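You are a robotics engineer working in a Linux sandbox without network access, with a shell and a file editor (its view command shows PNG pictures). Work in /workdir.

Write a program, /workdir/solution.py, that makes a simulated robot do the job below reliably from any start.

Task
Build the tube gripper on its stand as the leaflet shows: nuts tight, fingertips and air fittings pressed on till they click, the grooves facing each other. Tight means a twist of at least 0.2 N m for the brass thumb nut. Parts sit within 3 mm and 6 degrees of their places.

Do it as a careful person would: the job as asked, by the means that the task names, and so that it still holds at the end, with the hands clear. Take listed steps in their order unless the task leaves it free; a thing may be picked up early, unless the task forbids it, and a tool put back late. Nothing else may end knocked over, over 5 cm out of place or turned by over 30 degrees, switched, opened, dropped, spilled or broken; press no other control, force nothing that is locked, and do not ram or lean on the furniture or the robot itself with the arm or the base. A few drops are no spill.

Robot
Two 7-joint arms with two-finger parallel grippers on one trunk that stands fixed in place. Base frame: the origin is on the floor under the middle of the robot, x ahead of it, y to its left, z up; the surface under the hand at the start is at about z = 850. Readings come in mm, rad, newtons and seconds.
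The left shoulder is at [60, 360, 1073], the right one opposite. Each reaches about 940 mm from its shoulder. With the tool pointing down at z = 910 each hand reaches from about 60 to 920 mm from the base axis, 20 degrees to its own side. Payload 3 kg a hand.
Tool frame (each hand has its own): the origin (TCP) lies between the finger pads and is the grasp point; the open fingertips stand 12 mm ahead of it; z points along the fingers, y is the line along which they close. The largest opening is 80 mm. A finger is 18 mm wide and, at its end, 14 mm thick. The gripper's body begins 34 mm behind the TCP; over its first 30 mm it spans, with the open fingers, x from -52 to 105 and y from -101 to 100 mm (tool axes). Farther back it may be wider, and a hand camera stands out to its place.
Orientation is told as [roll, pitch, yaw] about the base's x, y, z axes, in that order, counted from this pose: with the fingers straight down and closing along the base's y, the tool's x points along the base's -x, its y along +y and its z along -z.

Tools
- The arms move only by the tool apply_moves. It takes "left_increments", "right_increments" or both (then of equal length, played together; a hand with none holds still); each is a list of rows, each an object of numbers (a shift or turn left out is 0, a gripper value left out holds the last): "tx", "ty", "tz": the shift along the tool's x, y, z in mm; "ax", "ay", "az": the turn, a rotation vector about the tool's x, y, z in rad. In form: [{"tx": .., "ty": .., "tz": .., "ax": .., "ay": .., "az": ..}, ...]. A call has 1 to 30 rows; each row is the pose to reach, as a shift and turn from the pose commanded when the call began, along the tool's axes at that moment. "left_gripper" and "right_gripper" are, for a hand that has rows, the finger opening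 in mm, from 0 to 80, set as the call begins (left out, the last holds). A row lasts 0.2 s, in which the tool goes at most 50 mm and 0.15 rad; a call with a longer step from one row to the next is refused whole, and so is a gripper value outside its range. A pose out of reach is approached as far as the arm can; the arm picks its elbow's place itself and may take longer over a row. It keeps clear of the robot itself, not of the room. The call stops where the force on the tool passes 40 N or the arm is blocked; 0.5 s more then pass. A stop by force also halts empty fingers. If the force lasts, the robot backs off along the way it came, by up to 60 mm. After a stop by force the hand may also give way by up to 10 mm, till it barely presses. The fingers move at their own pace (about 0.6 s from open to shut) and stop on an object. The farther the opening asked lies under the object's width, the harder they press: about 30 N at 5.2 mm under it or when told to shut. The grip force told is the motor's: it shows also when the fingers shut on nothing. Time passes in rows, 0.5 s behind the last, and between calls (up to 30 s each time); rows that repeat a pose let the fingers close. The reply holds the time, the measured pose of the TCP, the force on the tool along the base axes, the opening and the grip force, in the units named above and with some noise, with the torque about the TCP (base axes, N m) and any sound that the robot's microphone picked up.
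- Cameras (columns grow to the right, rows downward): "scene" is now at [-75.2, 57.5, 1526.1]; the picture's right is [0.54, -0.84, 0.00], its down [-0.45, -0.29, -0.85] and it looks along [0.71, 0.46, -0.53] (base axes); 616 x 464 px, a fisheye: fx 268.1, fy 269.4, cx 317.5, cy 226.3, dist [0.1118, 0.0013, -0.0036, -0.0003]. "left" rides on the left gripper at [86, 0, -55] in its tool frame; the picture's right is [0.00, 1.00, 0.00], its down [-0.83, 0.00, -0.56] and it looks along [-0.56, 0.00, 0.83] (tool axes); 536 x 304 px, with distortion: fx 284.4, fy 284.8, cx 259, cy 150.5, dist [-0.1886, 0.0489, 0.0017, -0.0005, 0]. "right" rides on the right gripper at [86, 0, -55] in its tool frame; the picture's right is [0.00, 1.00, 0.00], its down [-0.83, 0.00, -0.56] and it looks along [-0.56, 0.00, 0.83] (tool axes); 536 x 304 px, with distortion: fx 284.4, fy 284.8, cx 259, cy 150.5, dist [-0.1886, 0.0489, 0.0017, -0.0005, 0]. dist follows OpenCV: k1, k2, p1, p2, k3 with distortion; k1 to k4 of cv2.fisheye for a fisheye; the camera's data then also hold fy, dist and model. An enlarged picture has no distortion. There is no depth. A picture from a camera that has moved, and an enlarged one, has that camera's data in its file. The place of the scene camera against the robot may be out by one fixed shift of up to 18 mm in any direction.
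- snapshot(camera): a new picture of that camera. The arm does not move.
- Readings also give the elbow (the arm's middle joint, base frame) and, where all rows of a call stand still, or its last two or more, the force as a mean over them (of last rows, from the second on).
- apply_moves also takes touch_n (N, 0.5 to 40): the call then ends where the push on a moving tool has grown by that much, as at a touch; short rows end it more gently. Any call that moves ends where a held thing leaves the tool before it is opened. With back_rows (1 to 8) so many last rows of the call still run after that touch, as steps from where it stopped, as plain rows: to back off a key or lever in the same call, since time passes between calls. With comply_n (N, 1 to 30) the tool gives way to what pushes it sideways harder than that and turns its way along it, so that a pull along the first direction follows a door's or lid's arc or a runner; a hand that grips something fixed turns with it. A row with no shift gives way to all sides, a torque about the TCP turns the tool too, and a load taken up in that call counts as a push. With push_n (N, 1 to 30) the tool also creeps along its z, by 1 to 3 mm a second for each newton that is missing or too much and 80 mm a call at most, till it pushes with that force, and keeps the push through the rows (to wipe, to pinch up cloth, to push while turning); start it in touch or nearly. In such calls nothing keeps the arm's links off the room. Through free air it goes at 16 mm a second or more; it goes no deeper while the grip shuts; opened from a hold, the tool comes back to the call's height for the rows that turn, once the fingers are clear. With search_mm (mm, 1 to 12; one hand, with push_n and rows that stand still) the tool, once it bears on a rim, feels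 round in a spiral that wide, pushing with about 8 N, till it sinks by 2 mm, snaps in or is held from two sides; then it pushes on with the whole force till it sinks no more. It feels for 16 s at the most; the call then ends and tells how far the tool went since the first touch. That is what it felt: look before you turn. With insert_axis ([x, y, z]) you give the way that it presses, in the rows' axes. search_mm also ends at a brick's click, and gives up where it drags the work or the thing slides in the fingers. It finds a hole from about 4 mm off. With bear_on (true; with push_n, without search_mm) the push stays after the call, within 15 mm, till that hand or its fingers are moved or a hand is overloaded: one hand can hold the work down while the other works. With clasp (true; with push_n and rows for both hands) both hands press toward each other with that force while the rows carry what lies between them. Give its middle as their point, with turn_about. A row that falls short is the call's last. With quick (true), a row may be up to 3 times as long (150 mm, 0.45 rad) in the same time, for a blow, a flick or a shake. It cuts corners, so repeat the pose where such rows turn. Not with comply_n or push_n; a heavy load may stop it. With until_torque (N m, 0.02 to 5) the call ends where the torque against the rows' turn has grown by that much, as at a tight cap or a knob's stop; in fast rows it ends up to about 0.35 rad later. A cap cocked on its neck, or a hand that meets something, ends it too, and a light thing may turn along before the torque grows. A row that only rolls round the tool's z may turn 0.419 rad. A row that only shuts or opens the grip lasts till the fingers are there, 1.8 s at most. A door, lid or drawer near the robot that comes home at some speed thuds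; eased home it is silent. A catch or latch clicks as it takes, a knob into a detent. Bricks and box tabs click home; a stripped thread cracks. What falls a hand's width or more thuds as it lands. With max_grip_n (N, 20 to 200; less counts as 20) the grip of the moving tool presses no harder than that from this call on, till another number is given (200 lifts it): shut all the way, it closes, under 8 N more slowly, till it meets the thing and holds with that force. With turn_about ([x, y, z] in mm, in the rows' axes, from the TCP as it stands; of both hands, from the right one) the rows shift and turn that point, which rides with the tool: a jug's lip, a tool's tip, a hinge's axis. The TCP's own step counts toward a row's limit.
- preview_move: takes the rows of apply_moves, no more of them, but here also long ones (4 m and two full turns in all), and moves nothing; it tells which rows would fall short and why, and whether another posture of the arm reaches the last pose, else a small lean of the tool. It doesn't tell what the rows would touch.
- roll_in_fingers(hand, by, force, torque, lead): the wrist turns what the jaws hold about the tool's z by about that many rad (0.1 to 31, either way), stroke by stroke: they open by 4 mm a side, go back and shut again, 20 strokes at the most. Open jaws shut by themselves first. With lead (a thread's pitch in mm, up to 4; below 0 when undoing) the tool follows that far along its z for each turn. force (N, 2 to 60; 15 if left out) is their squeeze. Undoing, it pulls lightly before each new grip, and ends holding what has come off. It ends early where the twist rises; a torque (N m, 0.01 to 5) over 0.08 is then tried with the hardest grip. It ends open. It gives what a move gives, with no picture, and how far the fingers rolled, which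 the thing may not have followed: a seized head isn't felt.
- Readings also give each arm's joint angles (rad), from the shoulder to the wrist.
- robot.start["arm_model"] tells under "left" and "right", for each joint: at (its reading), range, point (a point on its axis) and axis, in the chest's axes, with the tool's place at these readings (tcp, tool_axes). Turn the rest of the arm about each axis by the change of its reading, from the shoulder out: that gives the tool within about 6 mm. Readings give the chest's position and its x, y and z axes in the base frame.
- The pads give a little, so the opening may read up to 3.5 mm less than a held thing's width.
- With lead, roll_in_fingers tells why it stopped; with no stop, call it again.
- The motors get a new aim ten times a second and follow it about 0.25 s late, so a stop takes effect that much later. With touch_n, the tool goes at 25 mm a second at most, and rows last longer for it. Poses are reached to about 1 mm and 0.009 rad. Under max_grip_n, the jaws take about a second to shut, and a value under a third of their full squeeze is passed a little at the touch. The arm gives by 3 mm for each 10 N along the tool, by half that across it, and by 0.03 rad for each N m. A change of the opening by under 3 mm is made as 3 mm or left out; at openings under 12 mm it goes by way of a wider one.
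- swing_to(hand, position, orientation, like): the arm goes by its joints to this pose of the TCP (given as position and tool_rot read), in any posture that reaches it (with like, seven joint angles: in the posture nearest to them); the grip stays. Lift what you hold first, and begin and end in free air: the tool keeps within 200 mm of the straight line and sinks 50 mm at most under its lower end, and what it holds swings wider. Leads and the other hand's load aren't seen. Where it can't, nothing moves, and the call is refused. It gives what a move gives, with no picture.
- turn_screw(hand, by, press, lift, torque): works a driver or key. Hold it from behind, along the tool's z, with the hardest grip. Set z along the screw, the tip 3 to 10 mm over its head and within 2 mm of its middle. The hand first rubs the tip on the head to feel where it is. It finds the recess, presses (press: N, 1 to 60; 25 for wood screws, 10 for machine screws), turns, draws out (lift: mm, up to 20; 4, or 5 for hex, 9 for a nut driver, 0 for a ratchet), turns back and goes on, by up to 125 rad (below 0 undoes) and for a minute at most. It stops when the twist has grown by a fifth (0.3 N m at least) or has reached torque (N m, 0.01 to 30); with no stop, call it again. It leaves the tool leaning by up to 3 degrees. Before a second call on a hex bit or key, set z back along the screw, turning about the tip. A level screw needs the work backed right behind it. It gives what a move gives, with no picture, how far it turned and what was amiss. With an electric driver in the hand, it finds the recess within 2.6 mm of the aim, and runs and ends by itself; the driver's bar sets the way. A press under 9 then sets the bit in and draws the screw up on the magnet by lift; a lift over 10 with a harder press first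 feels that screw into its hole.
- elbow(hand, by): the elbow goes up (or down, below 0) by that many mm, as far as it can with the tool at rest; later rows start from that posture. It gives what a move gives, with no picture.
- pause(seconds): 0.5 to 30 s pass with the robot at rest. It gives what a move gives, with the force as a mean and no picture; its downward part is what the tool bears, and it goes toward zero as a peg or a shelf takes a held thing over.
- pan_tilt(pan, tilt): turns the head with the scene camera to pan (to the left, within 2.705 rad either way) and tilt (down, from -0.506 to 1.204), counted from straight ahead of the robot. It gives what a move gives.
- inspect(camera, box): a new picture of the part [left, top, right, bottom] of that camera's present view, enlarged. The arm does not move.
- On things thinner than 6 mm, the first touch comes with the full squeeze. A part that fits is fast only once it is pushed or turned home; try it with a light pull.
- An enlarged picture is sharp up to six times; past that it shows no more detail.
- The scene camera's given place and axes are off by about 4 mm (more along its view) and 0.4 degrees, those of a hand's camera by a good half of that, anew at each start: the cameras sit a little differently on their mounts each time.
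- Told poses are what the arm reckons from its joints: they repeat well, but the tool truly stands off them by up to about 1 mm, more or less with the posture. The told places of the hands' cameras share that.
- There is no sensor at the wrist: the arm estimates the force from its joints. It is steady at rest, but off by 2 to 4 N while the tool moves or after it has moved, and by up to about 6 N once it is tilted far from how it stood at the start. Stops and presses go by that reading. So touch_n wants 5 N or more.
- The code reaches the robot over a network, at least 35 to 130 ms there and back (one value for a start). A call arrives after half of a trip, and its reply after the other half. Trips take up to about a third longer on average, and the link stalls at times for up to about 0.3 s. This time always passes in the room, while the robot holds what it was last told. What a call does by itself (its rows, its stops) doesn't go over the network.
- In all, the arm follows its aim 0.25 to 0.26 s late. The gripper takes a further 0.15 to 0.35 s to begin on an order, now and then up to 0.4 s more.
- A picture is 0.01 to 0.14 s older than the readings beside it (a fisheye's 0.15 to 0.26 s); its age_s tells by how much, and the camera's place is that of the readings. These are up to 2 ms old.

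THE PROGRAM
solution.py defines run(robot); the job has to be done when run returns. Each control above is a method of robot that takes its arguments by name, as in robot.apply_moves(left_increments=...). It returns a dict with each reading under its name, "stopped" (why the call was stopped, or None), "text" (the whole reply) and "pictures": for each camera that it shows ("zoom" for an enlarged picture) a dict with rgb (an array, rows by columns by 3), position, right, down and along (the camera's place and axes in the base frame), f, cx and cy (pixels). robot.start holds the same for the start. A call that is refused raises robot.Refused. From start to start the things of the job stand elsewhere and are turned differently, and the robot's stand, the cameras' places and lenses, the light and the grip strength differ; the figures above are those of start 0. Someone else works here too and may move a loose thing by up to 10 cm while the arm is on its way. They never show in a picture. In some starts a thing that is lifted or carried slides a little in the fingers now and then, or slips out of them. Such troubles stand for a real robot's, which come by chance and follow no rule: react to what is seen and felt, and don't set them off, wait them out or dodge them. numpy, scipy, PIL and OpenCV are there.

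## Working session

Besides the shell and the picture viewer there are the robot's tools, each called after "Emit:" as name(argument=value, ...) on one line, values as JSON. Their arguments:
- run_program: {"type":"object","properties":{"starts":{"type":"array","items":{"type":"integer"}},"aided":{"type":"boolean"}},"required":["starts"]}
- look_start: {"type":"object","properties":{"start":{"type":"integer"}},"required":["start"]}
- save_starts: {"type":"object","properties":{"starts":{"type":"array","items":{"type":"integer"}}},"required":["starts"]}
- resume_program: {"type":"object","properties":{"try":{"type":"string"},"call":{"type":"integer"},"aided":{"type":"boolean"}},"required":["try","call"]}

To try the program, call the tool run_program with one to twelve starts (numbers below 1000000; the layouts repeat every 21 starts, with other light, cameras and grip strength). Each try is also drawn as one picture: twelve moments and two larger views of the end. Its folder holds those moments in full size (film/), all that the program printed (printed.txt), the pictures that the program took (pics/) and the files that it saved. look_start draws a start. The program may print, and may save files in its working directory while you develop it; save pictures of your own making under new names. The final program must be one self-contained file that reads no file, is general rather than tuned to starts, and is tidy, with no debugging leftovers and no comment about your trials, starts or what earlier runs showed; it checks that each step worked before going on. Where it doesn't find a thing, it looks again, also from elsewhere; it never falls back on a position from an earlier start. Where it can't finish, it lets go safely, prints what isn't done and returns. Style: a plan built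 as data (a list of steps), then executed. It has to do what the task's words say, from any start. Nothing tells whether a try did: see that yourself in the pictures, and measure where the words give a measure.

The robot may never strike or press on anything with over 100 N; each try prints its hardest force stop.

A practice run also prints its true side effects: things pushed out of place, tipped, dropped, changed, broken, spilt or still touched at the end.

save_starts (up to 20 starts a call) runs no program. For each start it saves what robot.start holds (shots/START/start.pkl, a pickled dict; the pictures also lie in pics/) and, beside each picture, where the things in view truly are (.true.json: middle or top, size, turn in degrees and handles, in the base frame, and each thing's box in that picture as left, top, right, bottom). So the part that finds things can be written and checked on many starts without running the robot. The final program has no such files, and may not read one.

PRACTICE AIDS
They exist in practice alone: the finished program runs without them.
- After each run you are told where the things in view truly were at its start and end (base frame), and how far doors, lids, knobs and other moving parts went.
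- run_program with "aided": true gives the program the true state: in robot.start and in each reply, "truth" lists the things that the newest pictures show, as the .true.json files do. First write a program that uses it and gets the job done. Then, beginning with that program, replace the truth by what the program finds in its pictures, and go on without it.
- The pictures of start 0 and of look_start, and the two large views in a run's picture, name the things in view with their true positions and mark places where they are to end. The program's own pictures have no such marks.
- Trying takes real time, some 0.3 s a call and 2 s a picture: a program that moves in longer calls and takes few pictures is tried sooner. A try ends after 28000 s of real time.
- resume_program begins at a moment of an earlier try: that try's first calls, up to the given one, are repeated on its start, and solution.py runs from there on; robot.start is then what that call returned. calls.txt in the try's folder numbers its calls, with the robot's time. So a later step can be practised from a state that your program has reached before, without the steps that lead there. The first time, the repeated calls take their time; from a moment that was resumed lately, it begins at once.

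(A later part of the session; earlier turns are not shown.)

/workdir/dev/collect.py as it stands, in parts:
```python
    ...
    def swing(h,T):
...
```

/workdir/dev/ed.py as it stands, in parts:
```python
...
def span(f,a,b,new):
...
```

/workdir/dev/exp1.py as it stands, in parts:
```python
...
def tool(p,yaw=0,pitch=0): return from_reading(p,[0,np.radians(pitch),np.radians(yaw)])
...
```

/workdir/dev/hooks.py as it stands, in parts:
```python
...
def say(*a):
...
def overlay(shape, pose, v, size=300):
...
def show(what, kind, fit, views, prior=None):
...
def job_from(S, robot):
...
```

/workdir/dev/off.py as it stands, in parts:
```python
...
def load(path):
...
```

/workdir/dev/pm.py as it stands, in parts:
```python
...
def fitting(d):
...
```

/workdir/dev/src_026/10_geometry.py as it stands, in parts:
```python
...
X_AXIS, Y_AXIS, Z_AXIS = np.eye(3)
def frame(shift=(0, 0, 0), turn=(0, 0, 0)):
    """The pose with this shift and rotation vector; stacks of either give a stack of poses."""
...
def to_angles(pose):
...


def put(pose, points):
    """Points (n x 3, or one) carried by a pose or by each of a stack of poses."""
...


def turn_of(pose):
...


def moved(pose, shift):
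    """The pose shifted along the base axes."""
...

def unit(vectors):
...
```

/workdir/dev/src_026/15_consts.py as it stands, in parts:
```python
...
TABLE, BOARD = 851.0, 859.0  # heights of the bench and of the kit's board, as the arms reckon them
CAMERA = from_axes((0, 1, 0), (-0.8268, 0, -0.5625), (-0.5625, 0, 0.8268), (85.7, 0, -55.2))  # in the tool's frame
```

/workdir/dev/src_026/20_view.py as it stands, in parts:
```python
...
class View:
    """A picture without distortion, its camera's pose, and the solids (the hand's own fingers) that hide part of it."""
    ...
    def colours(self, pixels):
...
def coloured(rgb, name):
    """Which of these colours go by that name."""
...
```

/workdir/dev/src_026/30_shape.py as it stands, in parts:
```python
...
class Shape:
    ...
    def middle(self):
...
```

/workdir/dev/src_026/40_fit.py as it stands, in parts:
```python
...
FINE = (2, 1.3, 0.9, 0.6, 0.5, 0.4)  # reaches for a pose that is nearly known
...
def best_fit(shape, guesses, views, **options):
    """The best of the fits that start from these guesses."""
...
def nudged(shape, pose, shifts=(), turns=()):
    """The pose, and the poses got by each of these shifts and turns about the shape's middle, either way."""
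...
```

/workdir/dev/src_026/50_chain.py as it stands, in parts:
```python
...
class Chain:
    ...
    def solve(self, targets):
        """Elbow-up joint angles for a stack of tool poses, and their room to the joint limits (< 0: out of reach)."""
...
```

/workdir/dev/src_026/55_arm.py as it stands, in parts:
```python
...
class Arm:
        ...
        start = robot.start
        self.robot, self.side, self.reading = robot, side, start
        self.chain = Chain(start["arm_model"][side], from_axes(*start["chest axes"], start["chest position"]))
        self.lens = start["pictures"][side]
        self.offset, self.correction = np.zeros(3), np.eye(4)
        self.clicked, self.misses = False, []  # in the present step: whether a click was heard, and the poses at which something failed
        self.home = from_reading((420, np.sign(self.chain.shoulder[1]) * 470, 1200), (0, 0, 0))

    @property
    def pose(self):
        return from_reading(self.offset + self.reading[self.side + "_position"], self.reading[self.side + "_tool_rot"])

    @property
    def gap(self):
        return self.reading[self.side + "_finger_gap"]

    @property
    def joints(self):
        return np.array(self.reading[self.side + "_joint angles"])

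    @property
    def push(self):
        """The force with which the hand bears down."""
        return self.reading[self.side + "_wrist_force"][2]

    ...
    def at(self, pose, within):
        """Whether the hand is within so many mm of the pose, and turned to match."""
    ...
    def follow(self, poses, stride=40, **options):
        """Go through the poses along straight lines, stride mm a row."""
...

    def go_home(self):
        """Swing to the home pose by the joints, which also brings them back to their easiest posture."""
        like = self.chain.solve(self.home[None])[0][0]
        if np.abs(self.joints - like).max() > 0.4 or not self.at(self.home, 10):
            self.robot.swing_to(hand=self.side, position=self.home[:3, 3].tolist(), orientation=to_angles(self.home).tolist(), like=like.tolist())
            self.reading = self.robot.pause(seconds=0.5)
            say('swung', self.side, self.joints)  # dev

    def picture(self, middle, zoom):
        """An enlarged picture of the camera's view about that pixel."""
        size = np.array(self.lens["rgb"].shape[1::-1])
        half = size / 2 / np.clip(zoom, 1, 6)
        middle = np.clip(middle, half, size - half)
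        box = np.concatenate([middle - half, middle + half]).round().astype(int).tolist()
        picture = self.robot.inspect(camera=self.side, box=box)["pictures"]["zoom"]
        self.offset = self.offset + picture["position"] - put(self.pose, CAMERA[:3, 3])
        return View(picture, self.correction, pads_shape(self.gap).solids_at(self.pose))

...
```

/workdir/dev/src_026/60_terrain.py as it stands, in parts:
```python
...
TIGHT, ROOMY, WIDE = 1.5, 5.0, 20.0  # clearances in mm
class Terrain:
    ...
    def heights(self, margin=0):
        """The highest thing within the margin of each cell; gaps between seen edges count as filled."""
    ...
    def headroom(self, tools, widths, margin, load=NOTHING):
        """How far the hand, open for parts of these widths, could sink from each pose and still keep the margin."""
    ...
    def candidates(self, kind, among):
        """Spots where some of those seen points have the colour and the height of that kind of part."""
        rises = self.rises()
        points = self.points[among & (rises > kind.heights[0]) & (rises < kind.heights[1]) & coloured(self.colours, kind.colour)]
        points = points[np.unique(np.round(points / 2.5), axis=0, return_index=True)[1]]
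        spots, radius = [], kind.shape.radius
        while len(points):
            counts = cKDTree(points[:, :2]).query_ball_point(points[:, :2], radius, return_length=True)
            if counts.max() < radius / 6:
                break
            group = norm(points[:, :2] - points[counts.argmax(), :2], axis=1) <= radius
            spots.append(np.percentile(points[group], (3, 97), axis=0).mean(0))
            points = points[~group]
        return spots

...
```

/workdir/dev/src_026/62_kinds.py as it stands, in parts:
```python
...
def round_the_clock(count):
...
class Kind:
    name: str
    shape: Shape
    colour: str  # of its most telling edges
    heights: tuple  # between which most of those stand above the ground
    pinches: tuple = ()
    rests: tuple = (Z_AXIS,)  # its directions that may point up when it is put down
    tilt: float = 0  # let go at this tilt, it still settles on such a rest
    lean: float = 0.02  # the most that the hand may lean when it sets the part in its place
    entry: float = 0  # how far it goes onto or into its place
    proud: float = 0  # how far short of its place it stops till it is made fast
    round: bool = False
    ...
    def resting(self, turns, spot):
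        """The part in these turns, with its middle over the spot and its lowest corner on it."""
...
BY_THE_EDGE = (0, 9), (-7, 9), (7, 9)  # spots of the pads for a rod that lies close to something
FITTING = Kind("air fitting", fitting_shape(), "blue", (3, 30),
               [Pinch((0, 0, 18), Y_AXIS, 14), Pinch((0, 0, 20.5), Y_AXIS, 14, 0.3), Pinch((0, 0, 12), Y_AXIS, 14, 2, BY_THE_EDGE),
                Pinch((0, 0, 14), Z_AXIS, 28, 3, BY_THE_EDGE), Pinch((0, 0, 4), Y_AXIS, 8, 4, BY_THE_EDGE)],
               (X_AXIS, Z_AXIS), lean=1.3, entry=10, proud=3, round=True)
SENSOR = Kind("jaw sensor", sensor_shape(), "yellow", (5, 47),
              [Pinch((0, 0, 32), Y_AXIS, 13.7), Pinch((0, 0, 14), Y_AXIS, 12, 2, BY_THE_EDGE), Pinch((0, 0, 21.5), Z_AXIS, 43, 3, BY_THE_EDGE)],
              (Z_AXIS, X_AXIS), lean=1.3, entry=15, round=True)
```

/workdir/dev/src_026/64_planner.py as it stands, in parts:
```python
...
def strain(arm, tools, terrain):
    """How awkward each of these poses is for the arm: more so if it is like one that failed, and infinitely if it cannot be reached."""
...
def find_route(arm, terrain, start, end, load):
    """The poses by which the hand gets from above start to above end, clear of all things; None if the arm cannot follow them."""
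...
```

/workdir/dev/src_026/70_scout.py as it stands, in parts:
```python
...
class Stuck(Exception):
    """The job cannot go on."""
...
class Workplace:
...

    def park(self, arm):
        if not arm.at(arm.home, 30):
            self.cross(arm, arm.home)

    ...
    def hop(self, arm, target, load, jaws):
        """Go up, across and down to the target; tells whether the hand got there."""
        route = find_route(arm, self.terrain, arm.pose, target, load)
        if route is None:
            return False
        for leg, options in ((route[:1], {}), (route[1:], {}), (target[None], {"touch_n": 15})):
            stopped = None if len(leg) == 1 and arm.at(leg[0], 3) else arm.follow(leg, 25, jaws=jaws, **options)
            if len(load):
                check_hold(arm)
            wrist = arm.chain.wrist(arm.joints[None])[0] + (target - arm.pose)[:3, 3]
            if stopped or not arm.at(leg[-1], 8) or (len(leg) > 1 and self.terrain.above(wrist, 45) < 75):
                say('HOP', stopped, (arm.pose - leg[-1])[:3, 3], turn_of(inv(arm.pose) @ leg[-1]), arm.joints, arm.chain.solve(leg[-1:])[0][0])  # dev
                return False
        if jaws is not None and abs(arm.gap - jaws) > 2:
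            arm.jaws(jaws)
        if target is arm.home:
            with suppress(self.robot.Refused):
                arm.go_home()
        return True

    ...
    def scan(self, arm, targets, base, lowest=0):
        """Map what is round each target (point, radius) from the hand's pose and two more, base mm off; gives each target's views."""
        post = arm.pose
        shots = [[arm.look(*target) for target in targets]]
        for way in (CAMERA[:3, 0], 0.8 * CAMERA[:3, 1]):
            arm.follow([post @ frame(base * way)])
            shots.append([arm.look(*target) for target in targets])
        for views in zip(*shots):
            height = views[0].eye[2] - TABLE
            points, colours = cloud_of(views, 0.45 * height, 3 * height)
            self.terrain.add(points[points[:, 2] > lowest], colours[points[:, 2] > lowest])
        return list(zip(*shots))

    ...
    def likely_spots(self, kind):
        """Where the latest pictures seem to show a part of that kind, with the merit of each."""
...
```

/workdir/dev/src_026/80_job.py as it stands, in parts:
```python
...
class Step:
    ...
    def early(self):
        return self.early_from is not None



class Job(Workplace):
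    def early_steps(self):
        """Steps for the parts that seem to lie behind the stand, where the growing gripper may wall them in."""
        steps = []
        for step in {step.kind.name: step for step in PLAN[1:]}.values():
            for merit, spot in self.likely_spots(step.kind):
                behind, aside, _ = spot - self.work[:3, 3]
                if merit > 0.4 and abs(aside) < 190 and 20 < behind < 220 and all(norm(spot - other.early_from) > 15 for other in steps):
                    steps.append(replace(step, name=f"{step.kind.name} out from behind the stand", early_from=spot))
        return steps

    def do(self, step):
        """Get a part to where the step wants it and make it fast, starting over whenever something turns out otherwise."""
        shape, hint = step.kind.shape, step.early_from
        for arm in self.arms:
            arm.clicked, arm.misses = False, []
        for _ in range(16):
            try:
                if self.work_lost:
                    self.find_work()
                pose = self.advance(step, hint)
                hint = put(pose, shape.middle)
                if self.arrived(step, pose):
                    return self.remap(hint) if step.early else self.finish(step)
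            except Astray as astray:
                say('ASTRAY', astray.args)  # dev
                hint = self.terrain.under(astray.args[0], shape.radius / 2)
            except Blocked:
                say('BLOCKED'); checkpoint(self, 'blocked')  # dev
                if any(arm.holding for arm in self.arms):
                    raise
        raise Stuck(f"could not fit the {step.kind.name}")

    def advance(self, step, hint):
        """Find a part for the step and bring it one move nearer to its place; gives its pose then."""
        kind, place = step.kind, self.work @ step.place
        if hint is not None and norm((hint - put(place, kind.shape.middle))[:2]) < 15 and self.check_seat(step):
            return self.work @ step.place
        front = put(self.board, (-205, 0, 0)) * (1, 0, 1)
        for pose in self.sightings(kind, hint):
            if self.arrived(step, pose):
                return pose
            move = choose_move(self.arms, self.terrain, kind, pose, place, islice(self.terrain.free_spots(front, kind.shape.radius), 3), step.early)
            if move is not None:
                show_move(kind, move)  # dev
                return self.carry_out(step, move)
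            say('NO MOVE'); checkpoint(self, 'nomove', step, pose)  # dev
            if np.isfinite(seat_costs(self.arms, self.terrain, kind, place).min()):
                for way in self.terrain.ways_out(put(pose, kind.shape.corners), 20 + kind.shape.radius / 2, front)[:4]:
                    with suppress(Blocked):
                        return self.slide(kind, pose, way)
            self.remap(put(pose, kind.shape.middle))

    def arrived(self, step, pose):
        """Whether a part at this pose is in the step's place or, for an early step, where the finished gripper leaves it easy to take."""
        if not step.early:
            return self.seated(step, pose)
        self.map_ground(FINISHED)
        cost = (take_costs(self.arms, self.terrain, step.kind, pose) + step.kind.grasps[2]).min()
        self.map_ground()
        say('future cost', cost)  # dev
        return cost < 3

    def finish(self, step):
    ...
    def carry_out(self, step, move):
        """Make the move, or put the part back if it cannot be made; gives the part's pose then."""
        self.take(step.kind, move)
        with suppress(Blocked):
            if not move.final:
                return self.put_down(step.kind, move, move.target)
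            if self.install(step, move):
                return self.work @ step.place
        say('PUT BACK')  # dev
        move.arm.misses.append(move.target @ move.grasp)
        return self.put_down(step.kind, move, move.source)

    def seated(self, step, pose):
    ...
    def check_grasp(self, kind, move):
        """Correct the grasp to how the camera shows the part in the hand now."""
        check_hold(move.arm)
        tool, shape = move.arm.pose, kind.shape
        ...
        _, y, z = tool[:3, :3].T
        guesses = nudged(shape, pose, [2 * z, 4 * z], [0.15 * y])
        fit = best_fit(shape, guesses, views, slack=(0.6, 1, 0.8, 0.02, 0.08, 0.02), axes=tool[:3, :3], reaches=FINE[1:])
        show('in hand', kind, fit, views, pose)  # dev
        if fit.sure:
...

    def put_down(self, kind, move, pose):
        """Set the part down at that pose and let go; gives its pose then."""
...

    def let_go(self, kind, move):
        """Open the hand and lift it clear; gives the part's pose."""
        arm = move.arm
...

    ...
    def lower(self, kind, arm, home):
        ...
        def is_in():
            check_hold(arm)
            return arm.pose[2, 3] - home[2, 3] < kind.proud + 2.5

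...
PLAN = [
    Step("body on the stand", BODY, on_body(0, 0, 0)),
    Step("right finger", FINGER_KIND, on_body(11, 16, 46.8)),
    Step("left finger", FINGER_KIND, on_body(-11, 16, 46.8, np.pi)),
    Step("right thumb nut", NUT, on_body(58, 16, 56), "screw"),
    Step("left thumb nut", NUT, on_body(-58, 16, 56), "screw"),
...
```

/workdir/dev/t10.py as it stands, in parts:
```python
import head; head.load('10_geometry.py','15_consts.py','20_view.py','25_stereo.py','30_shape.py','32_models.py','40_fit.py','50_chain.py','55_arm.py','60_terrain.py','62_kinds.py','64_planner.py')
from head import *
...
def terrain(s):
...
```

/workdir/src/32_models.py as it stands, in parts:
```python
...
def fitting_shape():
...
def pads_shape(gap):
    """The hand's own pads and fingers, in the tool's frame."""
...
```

View /tmp/a.png

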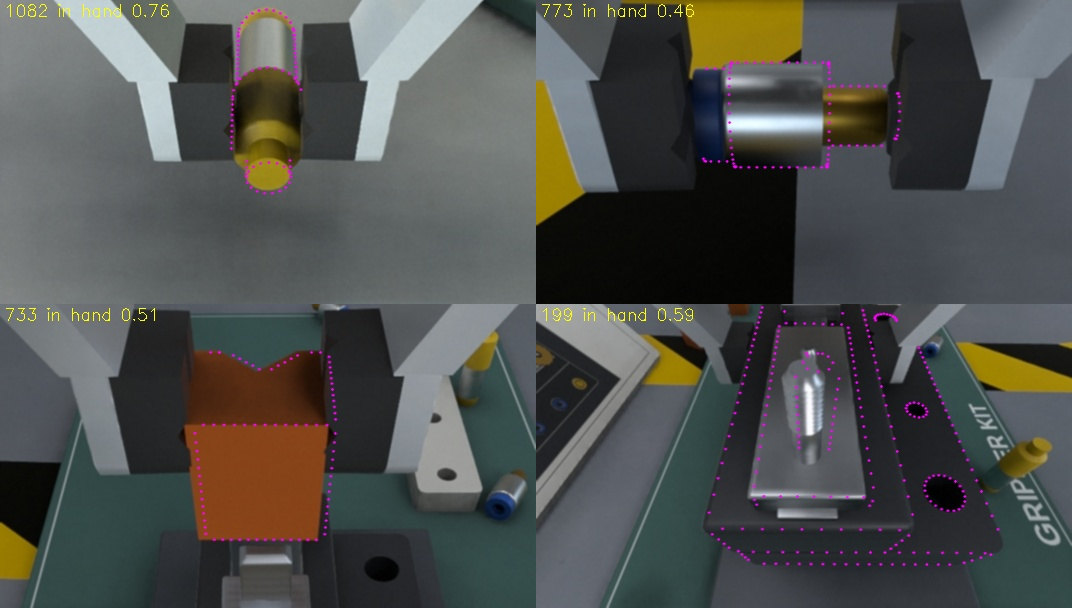

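```bash
cd /workdir && ls runs/026_start14/pics | head -12; head -c 700 runs/026_start14/pics/$(ls runs/026_start14/pics | grep zoom.json | head -1); head -14 runs/026_start14/calls.txt | cut -c1-220; ls dev/*.py | tr '\n' ' '
```

```text
000_left.json
000_left.png
000_right.json
000_right.png
000_scene.json
000_scene.png
007_zoom.json
007_zoom.png
008_zoom.json
008_zoom.png
010_zoom.json
010_zoom.png
{"position": [334.8, 469.6, 1255.0], "right": [0.0001, 1.0, -0.0003], "down": [0.8269, 0.0, 0.5624], "along": [0.5624, -0.0004, -0.8269], "f": 716.2, "cx": 632.4, "cy": -146.2, "age_s": 0.032}1 1.3 s swing_to
2 2.4 s pause
3 4.9 s swing_to
4 5.9 s pause
5 7.1 s apply_moves
6 7.1 s inspect
7 7.2 s inspect
8 9.2 s apply_moves
9 9.2 s inspect
10 9.2 s inspect
11 10.6 s pan_tilt
12 10.6 s inspect
13 13.6 s apply_moves
14 13.7 s inspect
dev/bundle.py dev/collect.py dev/data.py dev/ed.py dev/exp1.py dev/head.py dev/hooks.py dev/ins.py dev/meas1.py dev/meas2.py dev/models0.py dev/mont.py dev/off.py dev/pic.py dev/pm.py dev/rs.py dev/show1.py dev/slides.py dev/t1.py dev/t10.py dev/t11.py dev/t12.py dev/t13.py dev/t14.py dev/t15.py dev/t16.py dev/t17.py dev/t18.py dev/t19.py dev/t2.py dev/t20.py dev/t21.py dev/t22.py dev/t23.py dev/t24.py dev/t3.py dev/t4.py dev/t5.py dev/t6.py dev/t7.py dev/t8.py dev/t9.py dev/v0.py dev/viz.py dev/when.py dev/xlib.py 
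```

```bash
cd /workdir/dev && cat > cal.py <<'EOF'
from off import *
import glob, json, os
def calviews(run):
    fs = sorted(glob.glob(f'/workdir/runs/{run}/pics/0[01]?_zoom.json'))[:4]
    out = []
    for f in fs:
        d = json.load(open(f)); d['rgb'] = cv2.imread(f[:-5] + '.png')[..., ::-1]
        v = View(d); v.pose = CAMERA; out.append(v)
    return out[:2], out[2:]
def cal(views, gap=80.1, **k):
    pads = pads_shape(gap)
    guesses = [frame(CAMERA[:3, :3] @ (right, down, 0)) for right, down in product((-3, 0, 3), repeat=2)]
    return best_fit(pads, guesses, views, **dict(dict(slack=(3, 3, 3, 0.003, 0.003, 0.003)), **k))
if __name__ == '__main__':
    ims = []
    for run in sys.argv[1:]:
        for views in calviews(run):
            fit = cal(views); c = inv(fit.pose @ CAMERA) @ CAMERA
            print(run, 'share %.2f' % fit.share, c[:3, 3], np.degrees(turn_of(c)))
            ims.append(np.hstack([overlay(pads_shape(80.1), fit.pose, v) for v in views]))
    cv2.imwrite('/tmp/a.png', np.vstack(ims)[..., ::-1])
EOF
python cal.py 026_start14 025_start10
```

```text
026_start14 share 0.68 [ 0.25 -1.98  2.29] [0.   0.06 0.12]
026_start14 share 0.84 [ 0.53 -3.05  3.21] [-0.01  0.02  0.04]
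025_start10 share 0.66 [-2.25  0.11  3.78] [-0.    0.01  0.02]
025_start10 share 0.83 [ 2.62 -0.29  2.47] [-0.02  0.01 -0.01]
```

View /tmp/a.png

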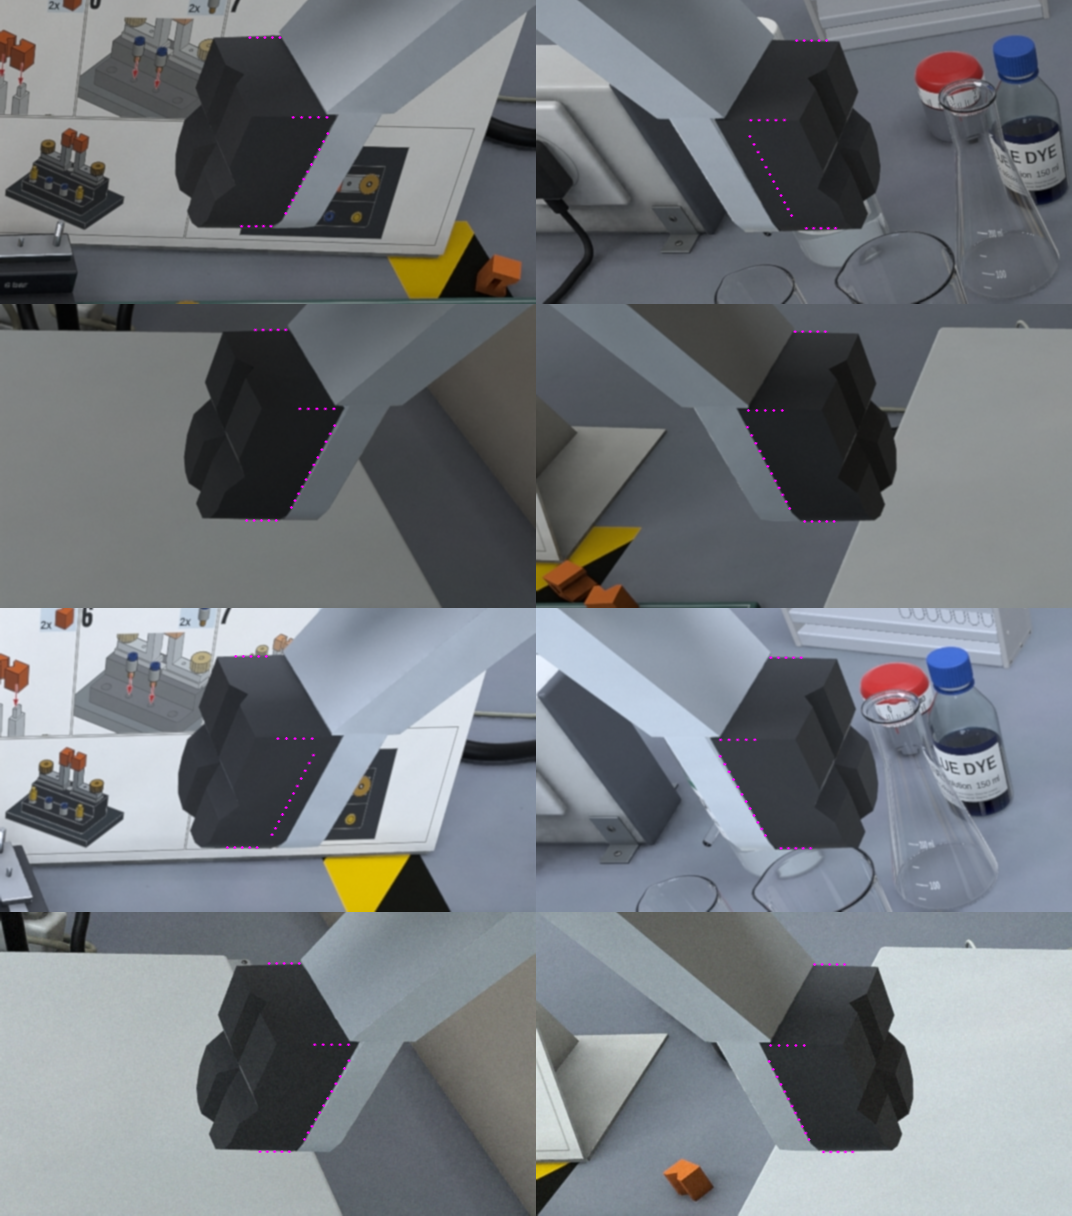

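```bash
cd /workdir/dev && cat > cal2.py <<'EOF'
from cal import *
import time
for run in sorted(os.listdir('/workdir/runs')):
    if run[:3] < '019': continue
    try: both = calviews(run)
    except Exception as e: continue
    for views in both:
        if len(views) < 2: continue
        fit = cal(views); c = inv(fit.pose @ CAMERA) @ CAMERA
        t = time.process_time()
        f2 = best_fit(pads_shape(80.1), frame(np.array(list(product((-3, 0, 3), (-3, 0, 3), (-6, -3, 0, 3, 6)))) @ CAMERA[:3, :3].T), views, slack=(3, 3, 3, 0.003, 0.003, 0.003)); c2 = inv(f2.pose @ CAMERA) @ CAMERA
        print(run, '%.2f %.2f' % (fit.share, f2.share), c[:3, 3].round(1), c2[:3, 3].round(1), '%.1f' % (time.process_time() - t), '<<<' * int(norm(c[:3, 3] - c2[:3, 3]) > .5), flush=True)
EOF
python cal2.py > /tmp/cal.txt; grep '<<<' /tmp/cal.txt; wc -l /tmp/cal.txt; sort -k3 -n /tmp/cal.txt | head -12
```

```text
021_start10 0.66 0.84 [-2.3  0.1  3.8] [-1.1  0.8  5.6] 0.4 <<<
024_start10 0.67 0.85 [-2.2  0.1  3.8] [-1.1  0.8  5.6] 0.4 <<<
024_start14 0.68 0.89 [ 0.2 -2.   2.3] [-1.2 -0.9  4.7] 0.4 <<<
025_start10 0.66 0.84 [-2.2  0.1  3.8] [-1.1  0.8  5.6] 0.4 <<<
025_start14 0.69 0.89 [ 0.2 -1.9  2.4] [-1.2 -0.9  4.7] 0.4 <<<
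026_start14 0.68 0.89 [ 0.3 -2.   2.3] [-1.2 -0.9  4.7] 0.4 <<<
76 /tmp/cal.txt
023_start7 0.74 0.74 [-0.8  2.  -1.1] [-0.8  2.  -1.2] 0.4 
021_start1 0.75 0.76 [ 0.7  1.7 -0. ] [0.7 1.7 0. ] 0.4 
023_start1 0.77 0.77 [0.7 1.7 0. ] [0.7 1.7 0. ] 0.4 
024_start12 0.77 0.77 [-1.8  0.7  0.6] [-1.8  0.7  0.6] 0.4 
024_start13 0.78 0.78 [-1.8  0.5  0.2] [-1.8  0.5  0.2] 0.4 
025_start11 0.78 0.78 [ 1.6  0.2 -0.1] [ 1.6  0.3 -0.2] 0.4 
025_start17 0.78 0.78 [1.6 0.7 3.3] [1.6 0.6 3.3] 0.4 
024_start11 0.79 0.79 [ 1.6  0.2 -0.1] [ 1.6  0.3 -0.2] 0.4 
025_start16 0.82 0.82 [-1.  -1.9 -2.4] [-1.  -1.9 -2.5] 0.4 
023_start9 0.83 0.83 [ 0.3  1.8 -0.9] [ 0.3  1.8 -0.9] 0.4 
021_start10 0.66 0.84 [-2.3  0.1  3.8] [-1.1  0.8  5.6] 0.4 <<<
021_start10 0.83 0.84 [ 2.6 -0.3  2.5] [ 2.6 -0.3  2.5] 0.4 
```

```bash
cd /workdir && dev/e.sh <<'EOF'
# calibration
sub('55_arm.py', '''        guesses = [frame(CAMERA[:3, :3] @ (right, down, 0)) for right, down in product((-3, 0, 3), repeat=2)]
''', '''        guesses = frame(np.array(list(product((-4.5, -1.5, 1.5, 4.5), (-4.5, -1.5, 1.5, 4.5), range(-9, 10, 3)))) @ CAMERA[:3, :3].T)
''')
sub('55_arm.py', '''@ CAMERA
        return fit.sure''', '''@ CAMERA
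        return fit.share > 0.72''')
# swinging
span('55_arm.py', '    def go_home(self):', '    def picture', '''    def swing(self, pose):
        """Go to the pose by the joints, which also brings them back to their easiest posture."""
        like = self.chain.solve(pose[None])[0][0]
        if np.abs(self.joints - like).max() > 0.4 or not self.at(pose, 10):
            with suppress(self.robot.Refused):
                self.robot.swing_to(hand=self.side, position=pose[:3, 3].tolist(), orientation=to_angles(pose).tolist(), like=like.tolist())
            self.reading = self.robot.pause(seconds=0.5)
            say('swung', self.side, self.joints)  # dev

    def unbend(self):
        pass

''')
span('55_arm.py', '    def unbend', '    def picture', '''    def unlock(self):
        """Bend the elbow again if it has been stretched straight."""
        if self.joints[3] < 0.45:
            say('HOP unlock', self.joints)  # dev
            self.swing(moved(self.pose, 40 * unit(self.chain.shoulder - self.pose[:3, 3]) + 15 * Z_AXIS))

''')
sub('70_scout.py', '''        route = find_route(arm,''', '''        arm.unlock()
        route = find_route(arm,''')
sub('70_scout.py', '''            with suppress(self.robot.Refused):
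                arm.go_home()
''', '''            arm.swing(arm.home)
''')
sub('70_scout.py', '''            arm.go_home()
        for arm''', '''            arm.swing(arm.home)
        for arm''')
sub('70_scout.py', '''            arm.follow([post @ frame(base * way)])
''', '''            shift = base * post[:3, :3] @ way
            within_reach = arm.chain.solve(moved(post, shift)[None])[1][0] >= 0
            arm.follow([moved(post, shift if within_reach else shift * (-1, -1, 0))])
''')
# grasp check
span('80_job.py', "        guesses = nudged(shape, pose, [2 * z, 4 * z]", "        show('in hand'", '''        firm = moved(pose, np.outer((-1.5, 0, 1.5, 3), z))
        slipped = [*moved(pose, np.outer((-3, 4.5, 6, 7.5, 9, 10.5), z)), *nudged(shape, pose, turns=[0.08 * y, 0.16 * y])]
        fit, other = (best_fit(shape, guesses, views, slack=(0.6, 1, 0.8, 0.02, 0.035, 0.02), axes=tool[:3, :3], reaches=FINE[1:]) for guesses in (firm, slipped))
        if other.share > fit.share + 0.08:
            fit = other
''')
sub('80_job.py', '''            return arm.pose[2, 3] - home[2, 3] < kind.proud + 2.5''', '''            return arm.pose[2, 3] - home[2, 3] < max(kind.proud + 2.5, 4.5)''')
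# putting back
sub('80_job.py', '''        return self.put_down(step.kind, move, move.source)
''', '''        return self.put_back(step.kind, move)
''')
sub('80_job.py', '''    def let_go(self''', '''    def put_back(self, kind, move):
        """Set the part down where it was taken or, failing that, on a free spot; gives its pose then."""
        poses = np.concatenate([kind.resting(round_the_clock(8) @ move.source, spot) for spot in self.free_spots(kind)] + [move.source[None]])
        tools = poses @ move.grasp
        costs = strain(move.arm, tools, self.terrain) + np.maximum(-self.terrain.headroom(tools, move.width, TIGHT), 0)
        for pose in (move.source, *poses[np.argsort(costs)[:4]]):
            with suppress(Blocked):
                return self.put_down(kind, move, pose)
        raise Stuck(f"could not put the {kind.name} down")

    def let_go(self''')
sub('80_job.py', '''        front = put(self.board, (-205, 0, 0)) * (1, 0, 1)
''', '')
sub('80_job.py', '''islice(self.terrain.free_spots(front, kind.shape.radius), 3), step.early)''', '''self.free_spots(kind), step.early)''')
sub('80_job.py', '''kind.shape.radius / 2, front)''', '''kind.shape.radius / 2, self.front)''')
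sub('70_scout.py', '''    def park(self, arm):''', '''    @property
    def front(self):
        """The part of the bench between the robot and the board, where both arms reach well."""
        return put(self.board, (-205, 0, 0)) * (1, 0, 1)

    def free_spots(self, kind):
        return islice(self.terrain.free_spots(self.front, kind.shape.radius), 3)

    def park(self, arm):''')
sub('80_job.py', '''                if any(arm.holding for arm in self.arms):
                    raise
''', '''                if any(arm.holding for arm in self.arms):
                    raise
''')
# the lane before the stand
span('80_job.py', '    def early_steps', '    def do(', '''    def early_steps(self):
        """Steps for the parts that seem to lie where the growing gripper may wall them in, or where they are in the hand's way."""
        steps = []
        for step in {step.kind.name: step for step in PLAN[1:]}.values():
            for merit, spot in self.likely_spots(step.kind):
                behind, aside, _ = spot - self.work[:3, 3]
                awkward = (abs(aside) < 190 and 20 < behind < 220) or self.in_the_way(step.kind, spot)
                if merit > 0.4 and awkward and all(norm(spot - other.early_from) > 15 for other in steps):
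                    steps.append(replace(step, name=f"{step.kind.name} into the open", early_from=spot))
        return steps

    def in_the_way(self, kind, middle):
        """Whether this is a sensor that stands right before the stand, where the hand may have to lean with an air fitting."""
        behind, aside, _ = middle - self.work[:3, 3]
        return kind is SENSOR and middle[2] > BOARD + 11 and abs(aside) < 70 and -170 < behind < -50

''')
sub('80_job.py', '''        return cost < 3
''', '''        return cost < 3 and not self.in_the_way(step.kind, put(pose, step.kind.shape.middle))
''')
sub('80_job.py', '''        return self.early_from is not None



''', '''        return self.early_from is not None


''')
# two colours for the fitting
sub('62_kinds.py', '''    colour: str  # of its most telling edges''', '''    colours: str  # of its most telling edges''')
sub('62_kinds.py', '''fitting_shape(), "blue", (3, 30)''', '''fitting_shape(), "blue yellow", (3, 30)''')
sub('60_terrain.py', '''        points = self.points[among & (rises > kind.heights[0]) & (rises < kind.heights[1]) & coloured(self.colours, kind.colour)]
''', '''        alike = np.any([coloured(self.colours, name) for name in kind.colours.split()], 0)
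        points = self.points[among & alike & (rises > kind.heights[0]) & (rises < kind.heights[1])]
''')
EOF
python build.py; grep -n "go_home\|kind.colour\b" src/*.py; cd dev; cat > t25.py <<'EOF'
from off import *
import glob, time, re
for f in sorted(glob.glob('/workdir/runs/02[56]_*/state/*_step.pkl')):
    what, a, S = pickle.load(open(f, 'rb'))
    if a[0] != 7: continue
    job = job_from(S, None); print(f[14:])
    for c in ('blue', 'blue yellow'):
        t = time.process_time(); r = job.likely_spots(replace(FITTING, colours=c)); print('   ', len(r), '%.1f s' % (time.process_time() - t))
EOF
python t25.py 2>&1 | cut -c1-170
```

```text
1904 lines
025_start0/state/0835_step.pkl
   0     0s likely air fitting [(0.6, [686.0, 89.0]), (0.15, [848.0, -158.0]), (0.01, [668.0, 676.0]), (0.01, [962.0, 99.0])]
    5 0.4 s
   0     0s likely air fitting [(0.6, [686.0, 89.0]), (0.59, [686.0, 89.0]), (0.55, [849.0, -147.0]), (0.23, [711.0, 529.0])]
    25 1.4 s
025_start10/state/0662_step.pkl
   0     0s likely air fitting [(0.74, [606.0, -95.0]), (0.61, [548.0, -85.0]), (0.1, [829.0, 131.0]), (0.09, [824.0, 141.0])]
    5 0.4 s
   0     0s likely air fitting [(0.75, [606.0, -95.0]), (0.74, [606.0, -95.0]), (0.61, [548.0, -85.0]), (0.16, [602.0, 524.0])]
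    20 1.2 s
025_start11/state/0717_step.pkl
   0     0s likely air fitting [(0.62, [513.0, -56.0]), (0.61, [629.0, -301.0]), (0.01, [861.0, -15.0]), (0.0, [860.0, 6.0])]
    4 0.3 s
   0     0s likely air fitting [(0.63, [512.0, -56.0]), (0.63, [513.0, -56.0]), (0.63, [513.0, -56.0]), (0.62, [629.0, -301.0])]
    25 1.5 s
025_start16/state/0703_step.pkl
   0     0s likely air fitting [(0.7, [550.0, 12.0]), (0.61, [572.0, 62.0]), (0.0, [854.0, 42.0]), (0.0, [854.0, 64.0])]
    4 0.3 s
   0     0s likely air fitting [(0.7, [550.0, 12.0]), (0.7, [550.0, 12.0]), (0.62, [572.0, 62.0]), (0.61, [572.0, 62.0])]
    31 1.8 s
025_start17/state/0693_step.pkl
   0     0s likely air fitting [(0.56, [618.0, 22.0]), (0.01, [977.0, 617.0]), (0.01, [916.0, 166.0]), (0.01, [919.0, 145.0])]
    4 0.3 s
   0     0s likely air fitting [(0.58, [617.0, 22.0]), (0.56, [618.0, 22.0]), (0.29, [759.0, 572.0]), (0.27, [775.0, 564.0])]
    19 1.1 s
026_start14/state/0751_step.pkl
   0     0s likely air fitting [(0.7, [523.0, 29.0]), (0.06, [589.0, -132.0]), (0.04, [866.0, 591.0]), (0.01, [873.0, 567.0])]
    6 0.4 s
   0     0s likely air fitting [(0.7, [524.0, 30.0]), (0.7, [524.0, 29.0]), (0.53, [597.0, -141.0]), (0.15, [616.0, 473.0])]
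    16 1.0 s
026_start18/state/0816_step.pkl
   0     0s likely air fitting [(0.59, [508.0, 3.0]), (0.55, [554.0, 286.0]), (0.01, [858.0, 128.0]), (0.01, [857.0, 150.0])]
    4 0.3 s
   0     0s likely air fitting [(0.59, [508.0, 3.0]), (0.59, [508.0, 3.0]), (0.55, [554.0, 286.0]), (0.54, [554.0, 286.0])]
    16 1.0 s
026_start19/state/0865_step.pkl
   0     0s likely air fitting [(0.56, [510.0, -101.0]), (0.52, [532.0, 219.0])]
    2 0.2 s
   0     0s likely air fitting [(0.57, [510.0, -101.0]), (0.56, [510.0, -101.0]), (0.52, [532.0, 219.0]), (0.51, [532.0, 219.0])]
    17 1.0 s
026_start2/state/0701_step.pkl
   0     0s likely air fitting [(0.63, [577.0, -175.0]), (0.58, [558.0, 110.0]), (0.01, [855.0, 43.0])]
    3 0.3 s
   0     0s likely air fitting [(0.63, [577.0, -172.0]), (0.62, [577.0, -175.0]), (0.58, [558.0, 110.0]), (0.52, [558.0, 111.0])]
    19 1.1 s
026_start4/state/0748_step.pkl
   0     0s likely air fitting [(0.86, [523.0, -329.0]), (0.01, [511.0, 39.0])]
    2 0.2 s
   0     0s likely air fitting [(0.87, [523.0, -329.0]), (0.86, [523.0, -329.0]), (0.15, [828.0, -108.0]), (0.13, [748.0, -28.0])]
    20 1.2 s
026_start6/state/0729_step.pkl
   0     0s likely air fitting [(0.71, [513.0, 140.0]), (0.4, [569.0, -140.0]), (0.01, [920.0, 377.0])]
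    3 0.2 s
   0     0s likely air fitting [(0.72, [513.0, 140.0]), (0.71, [513.0, 140.0]), (0.58, [566.0, -156.0]), (0.4, [569.0, -140.0])]
    10 0.6 s
```

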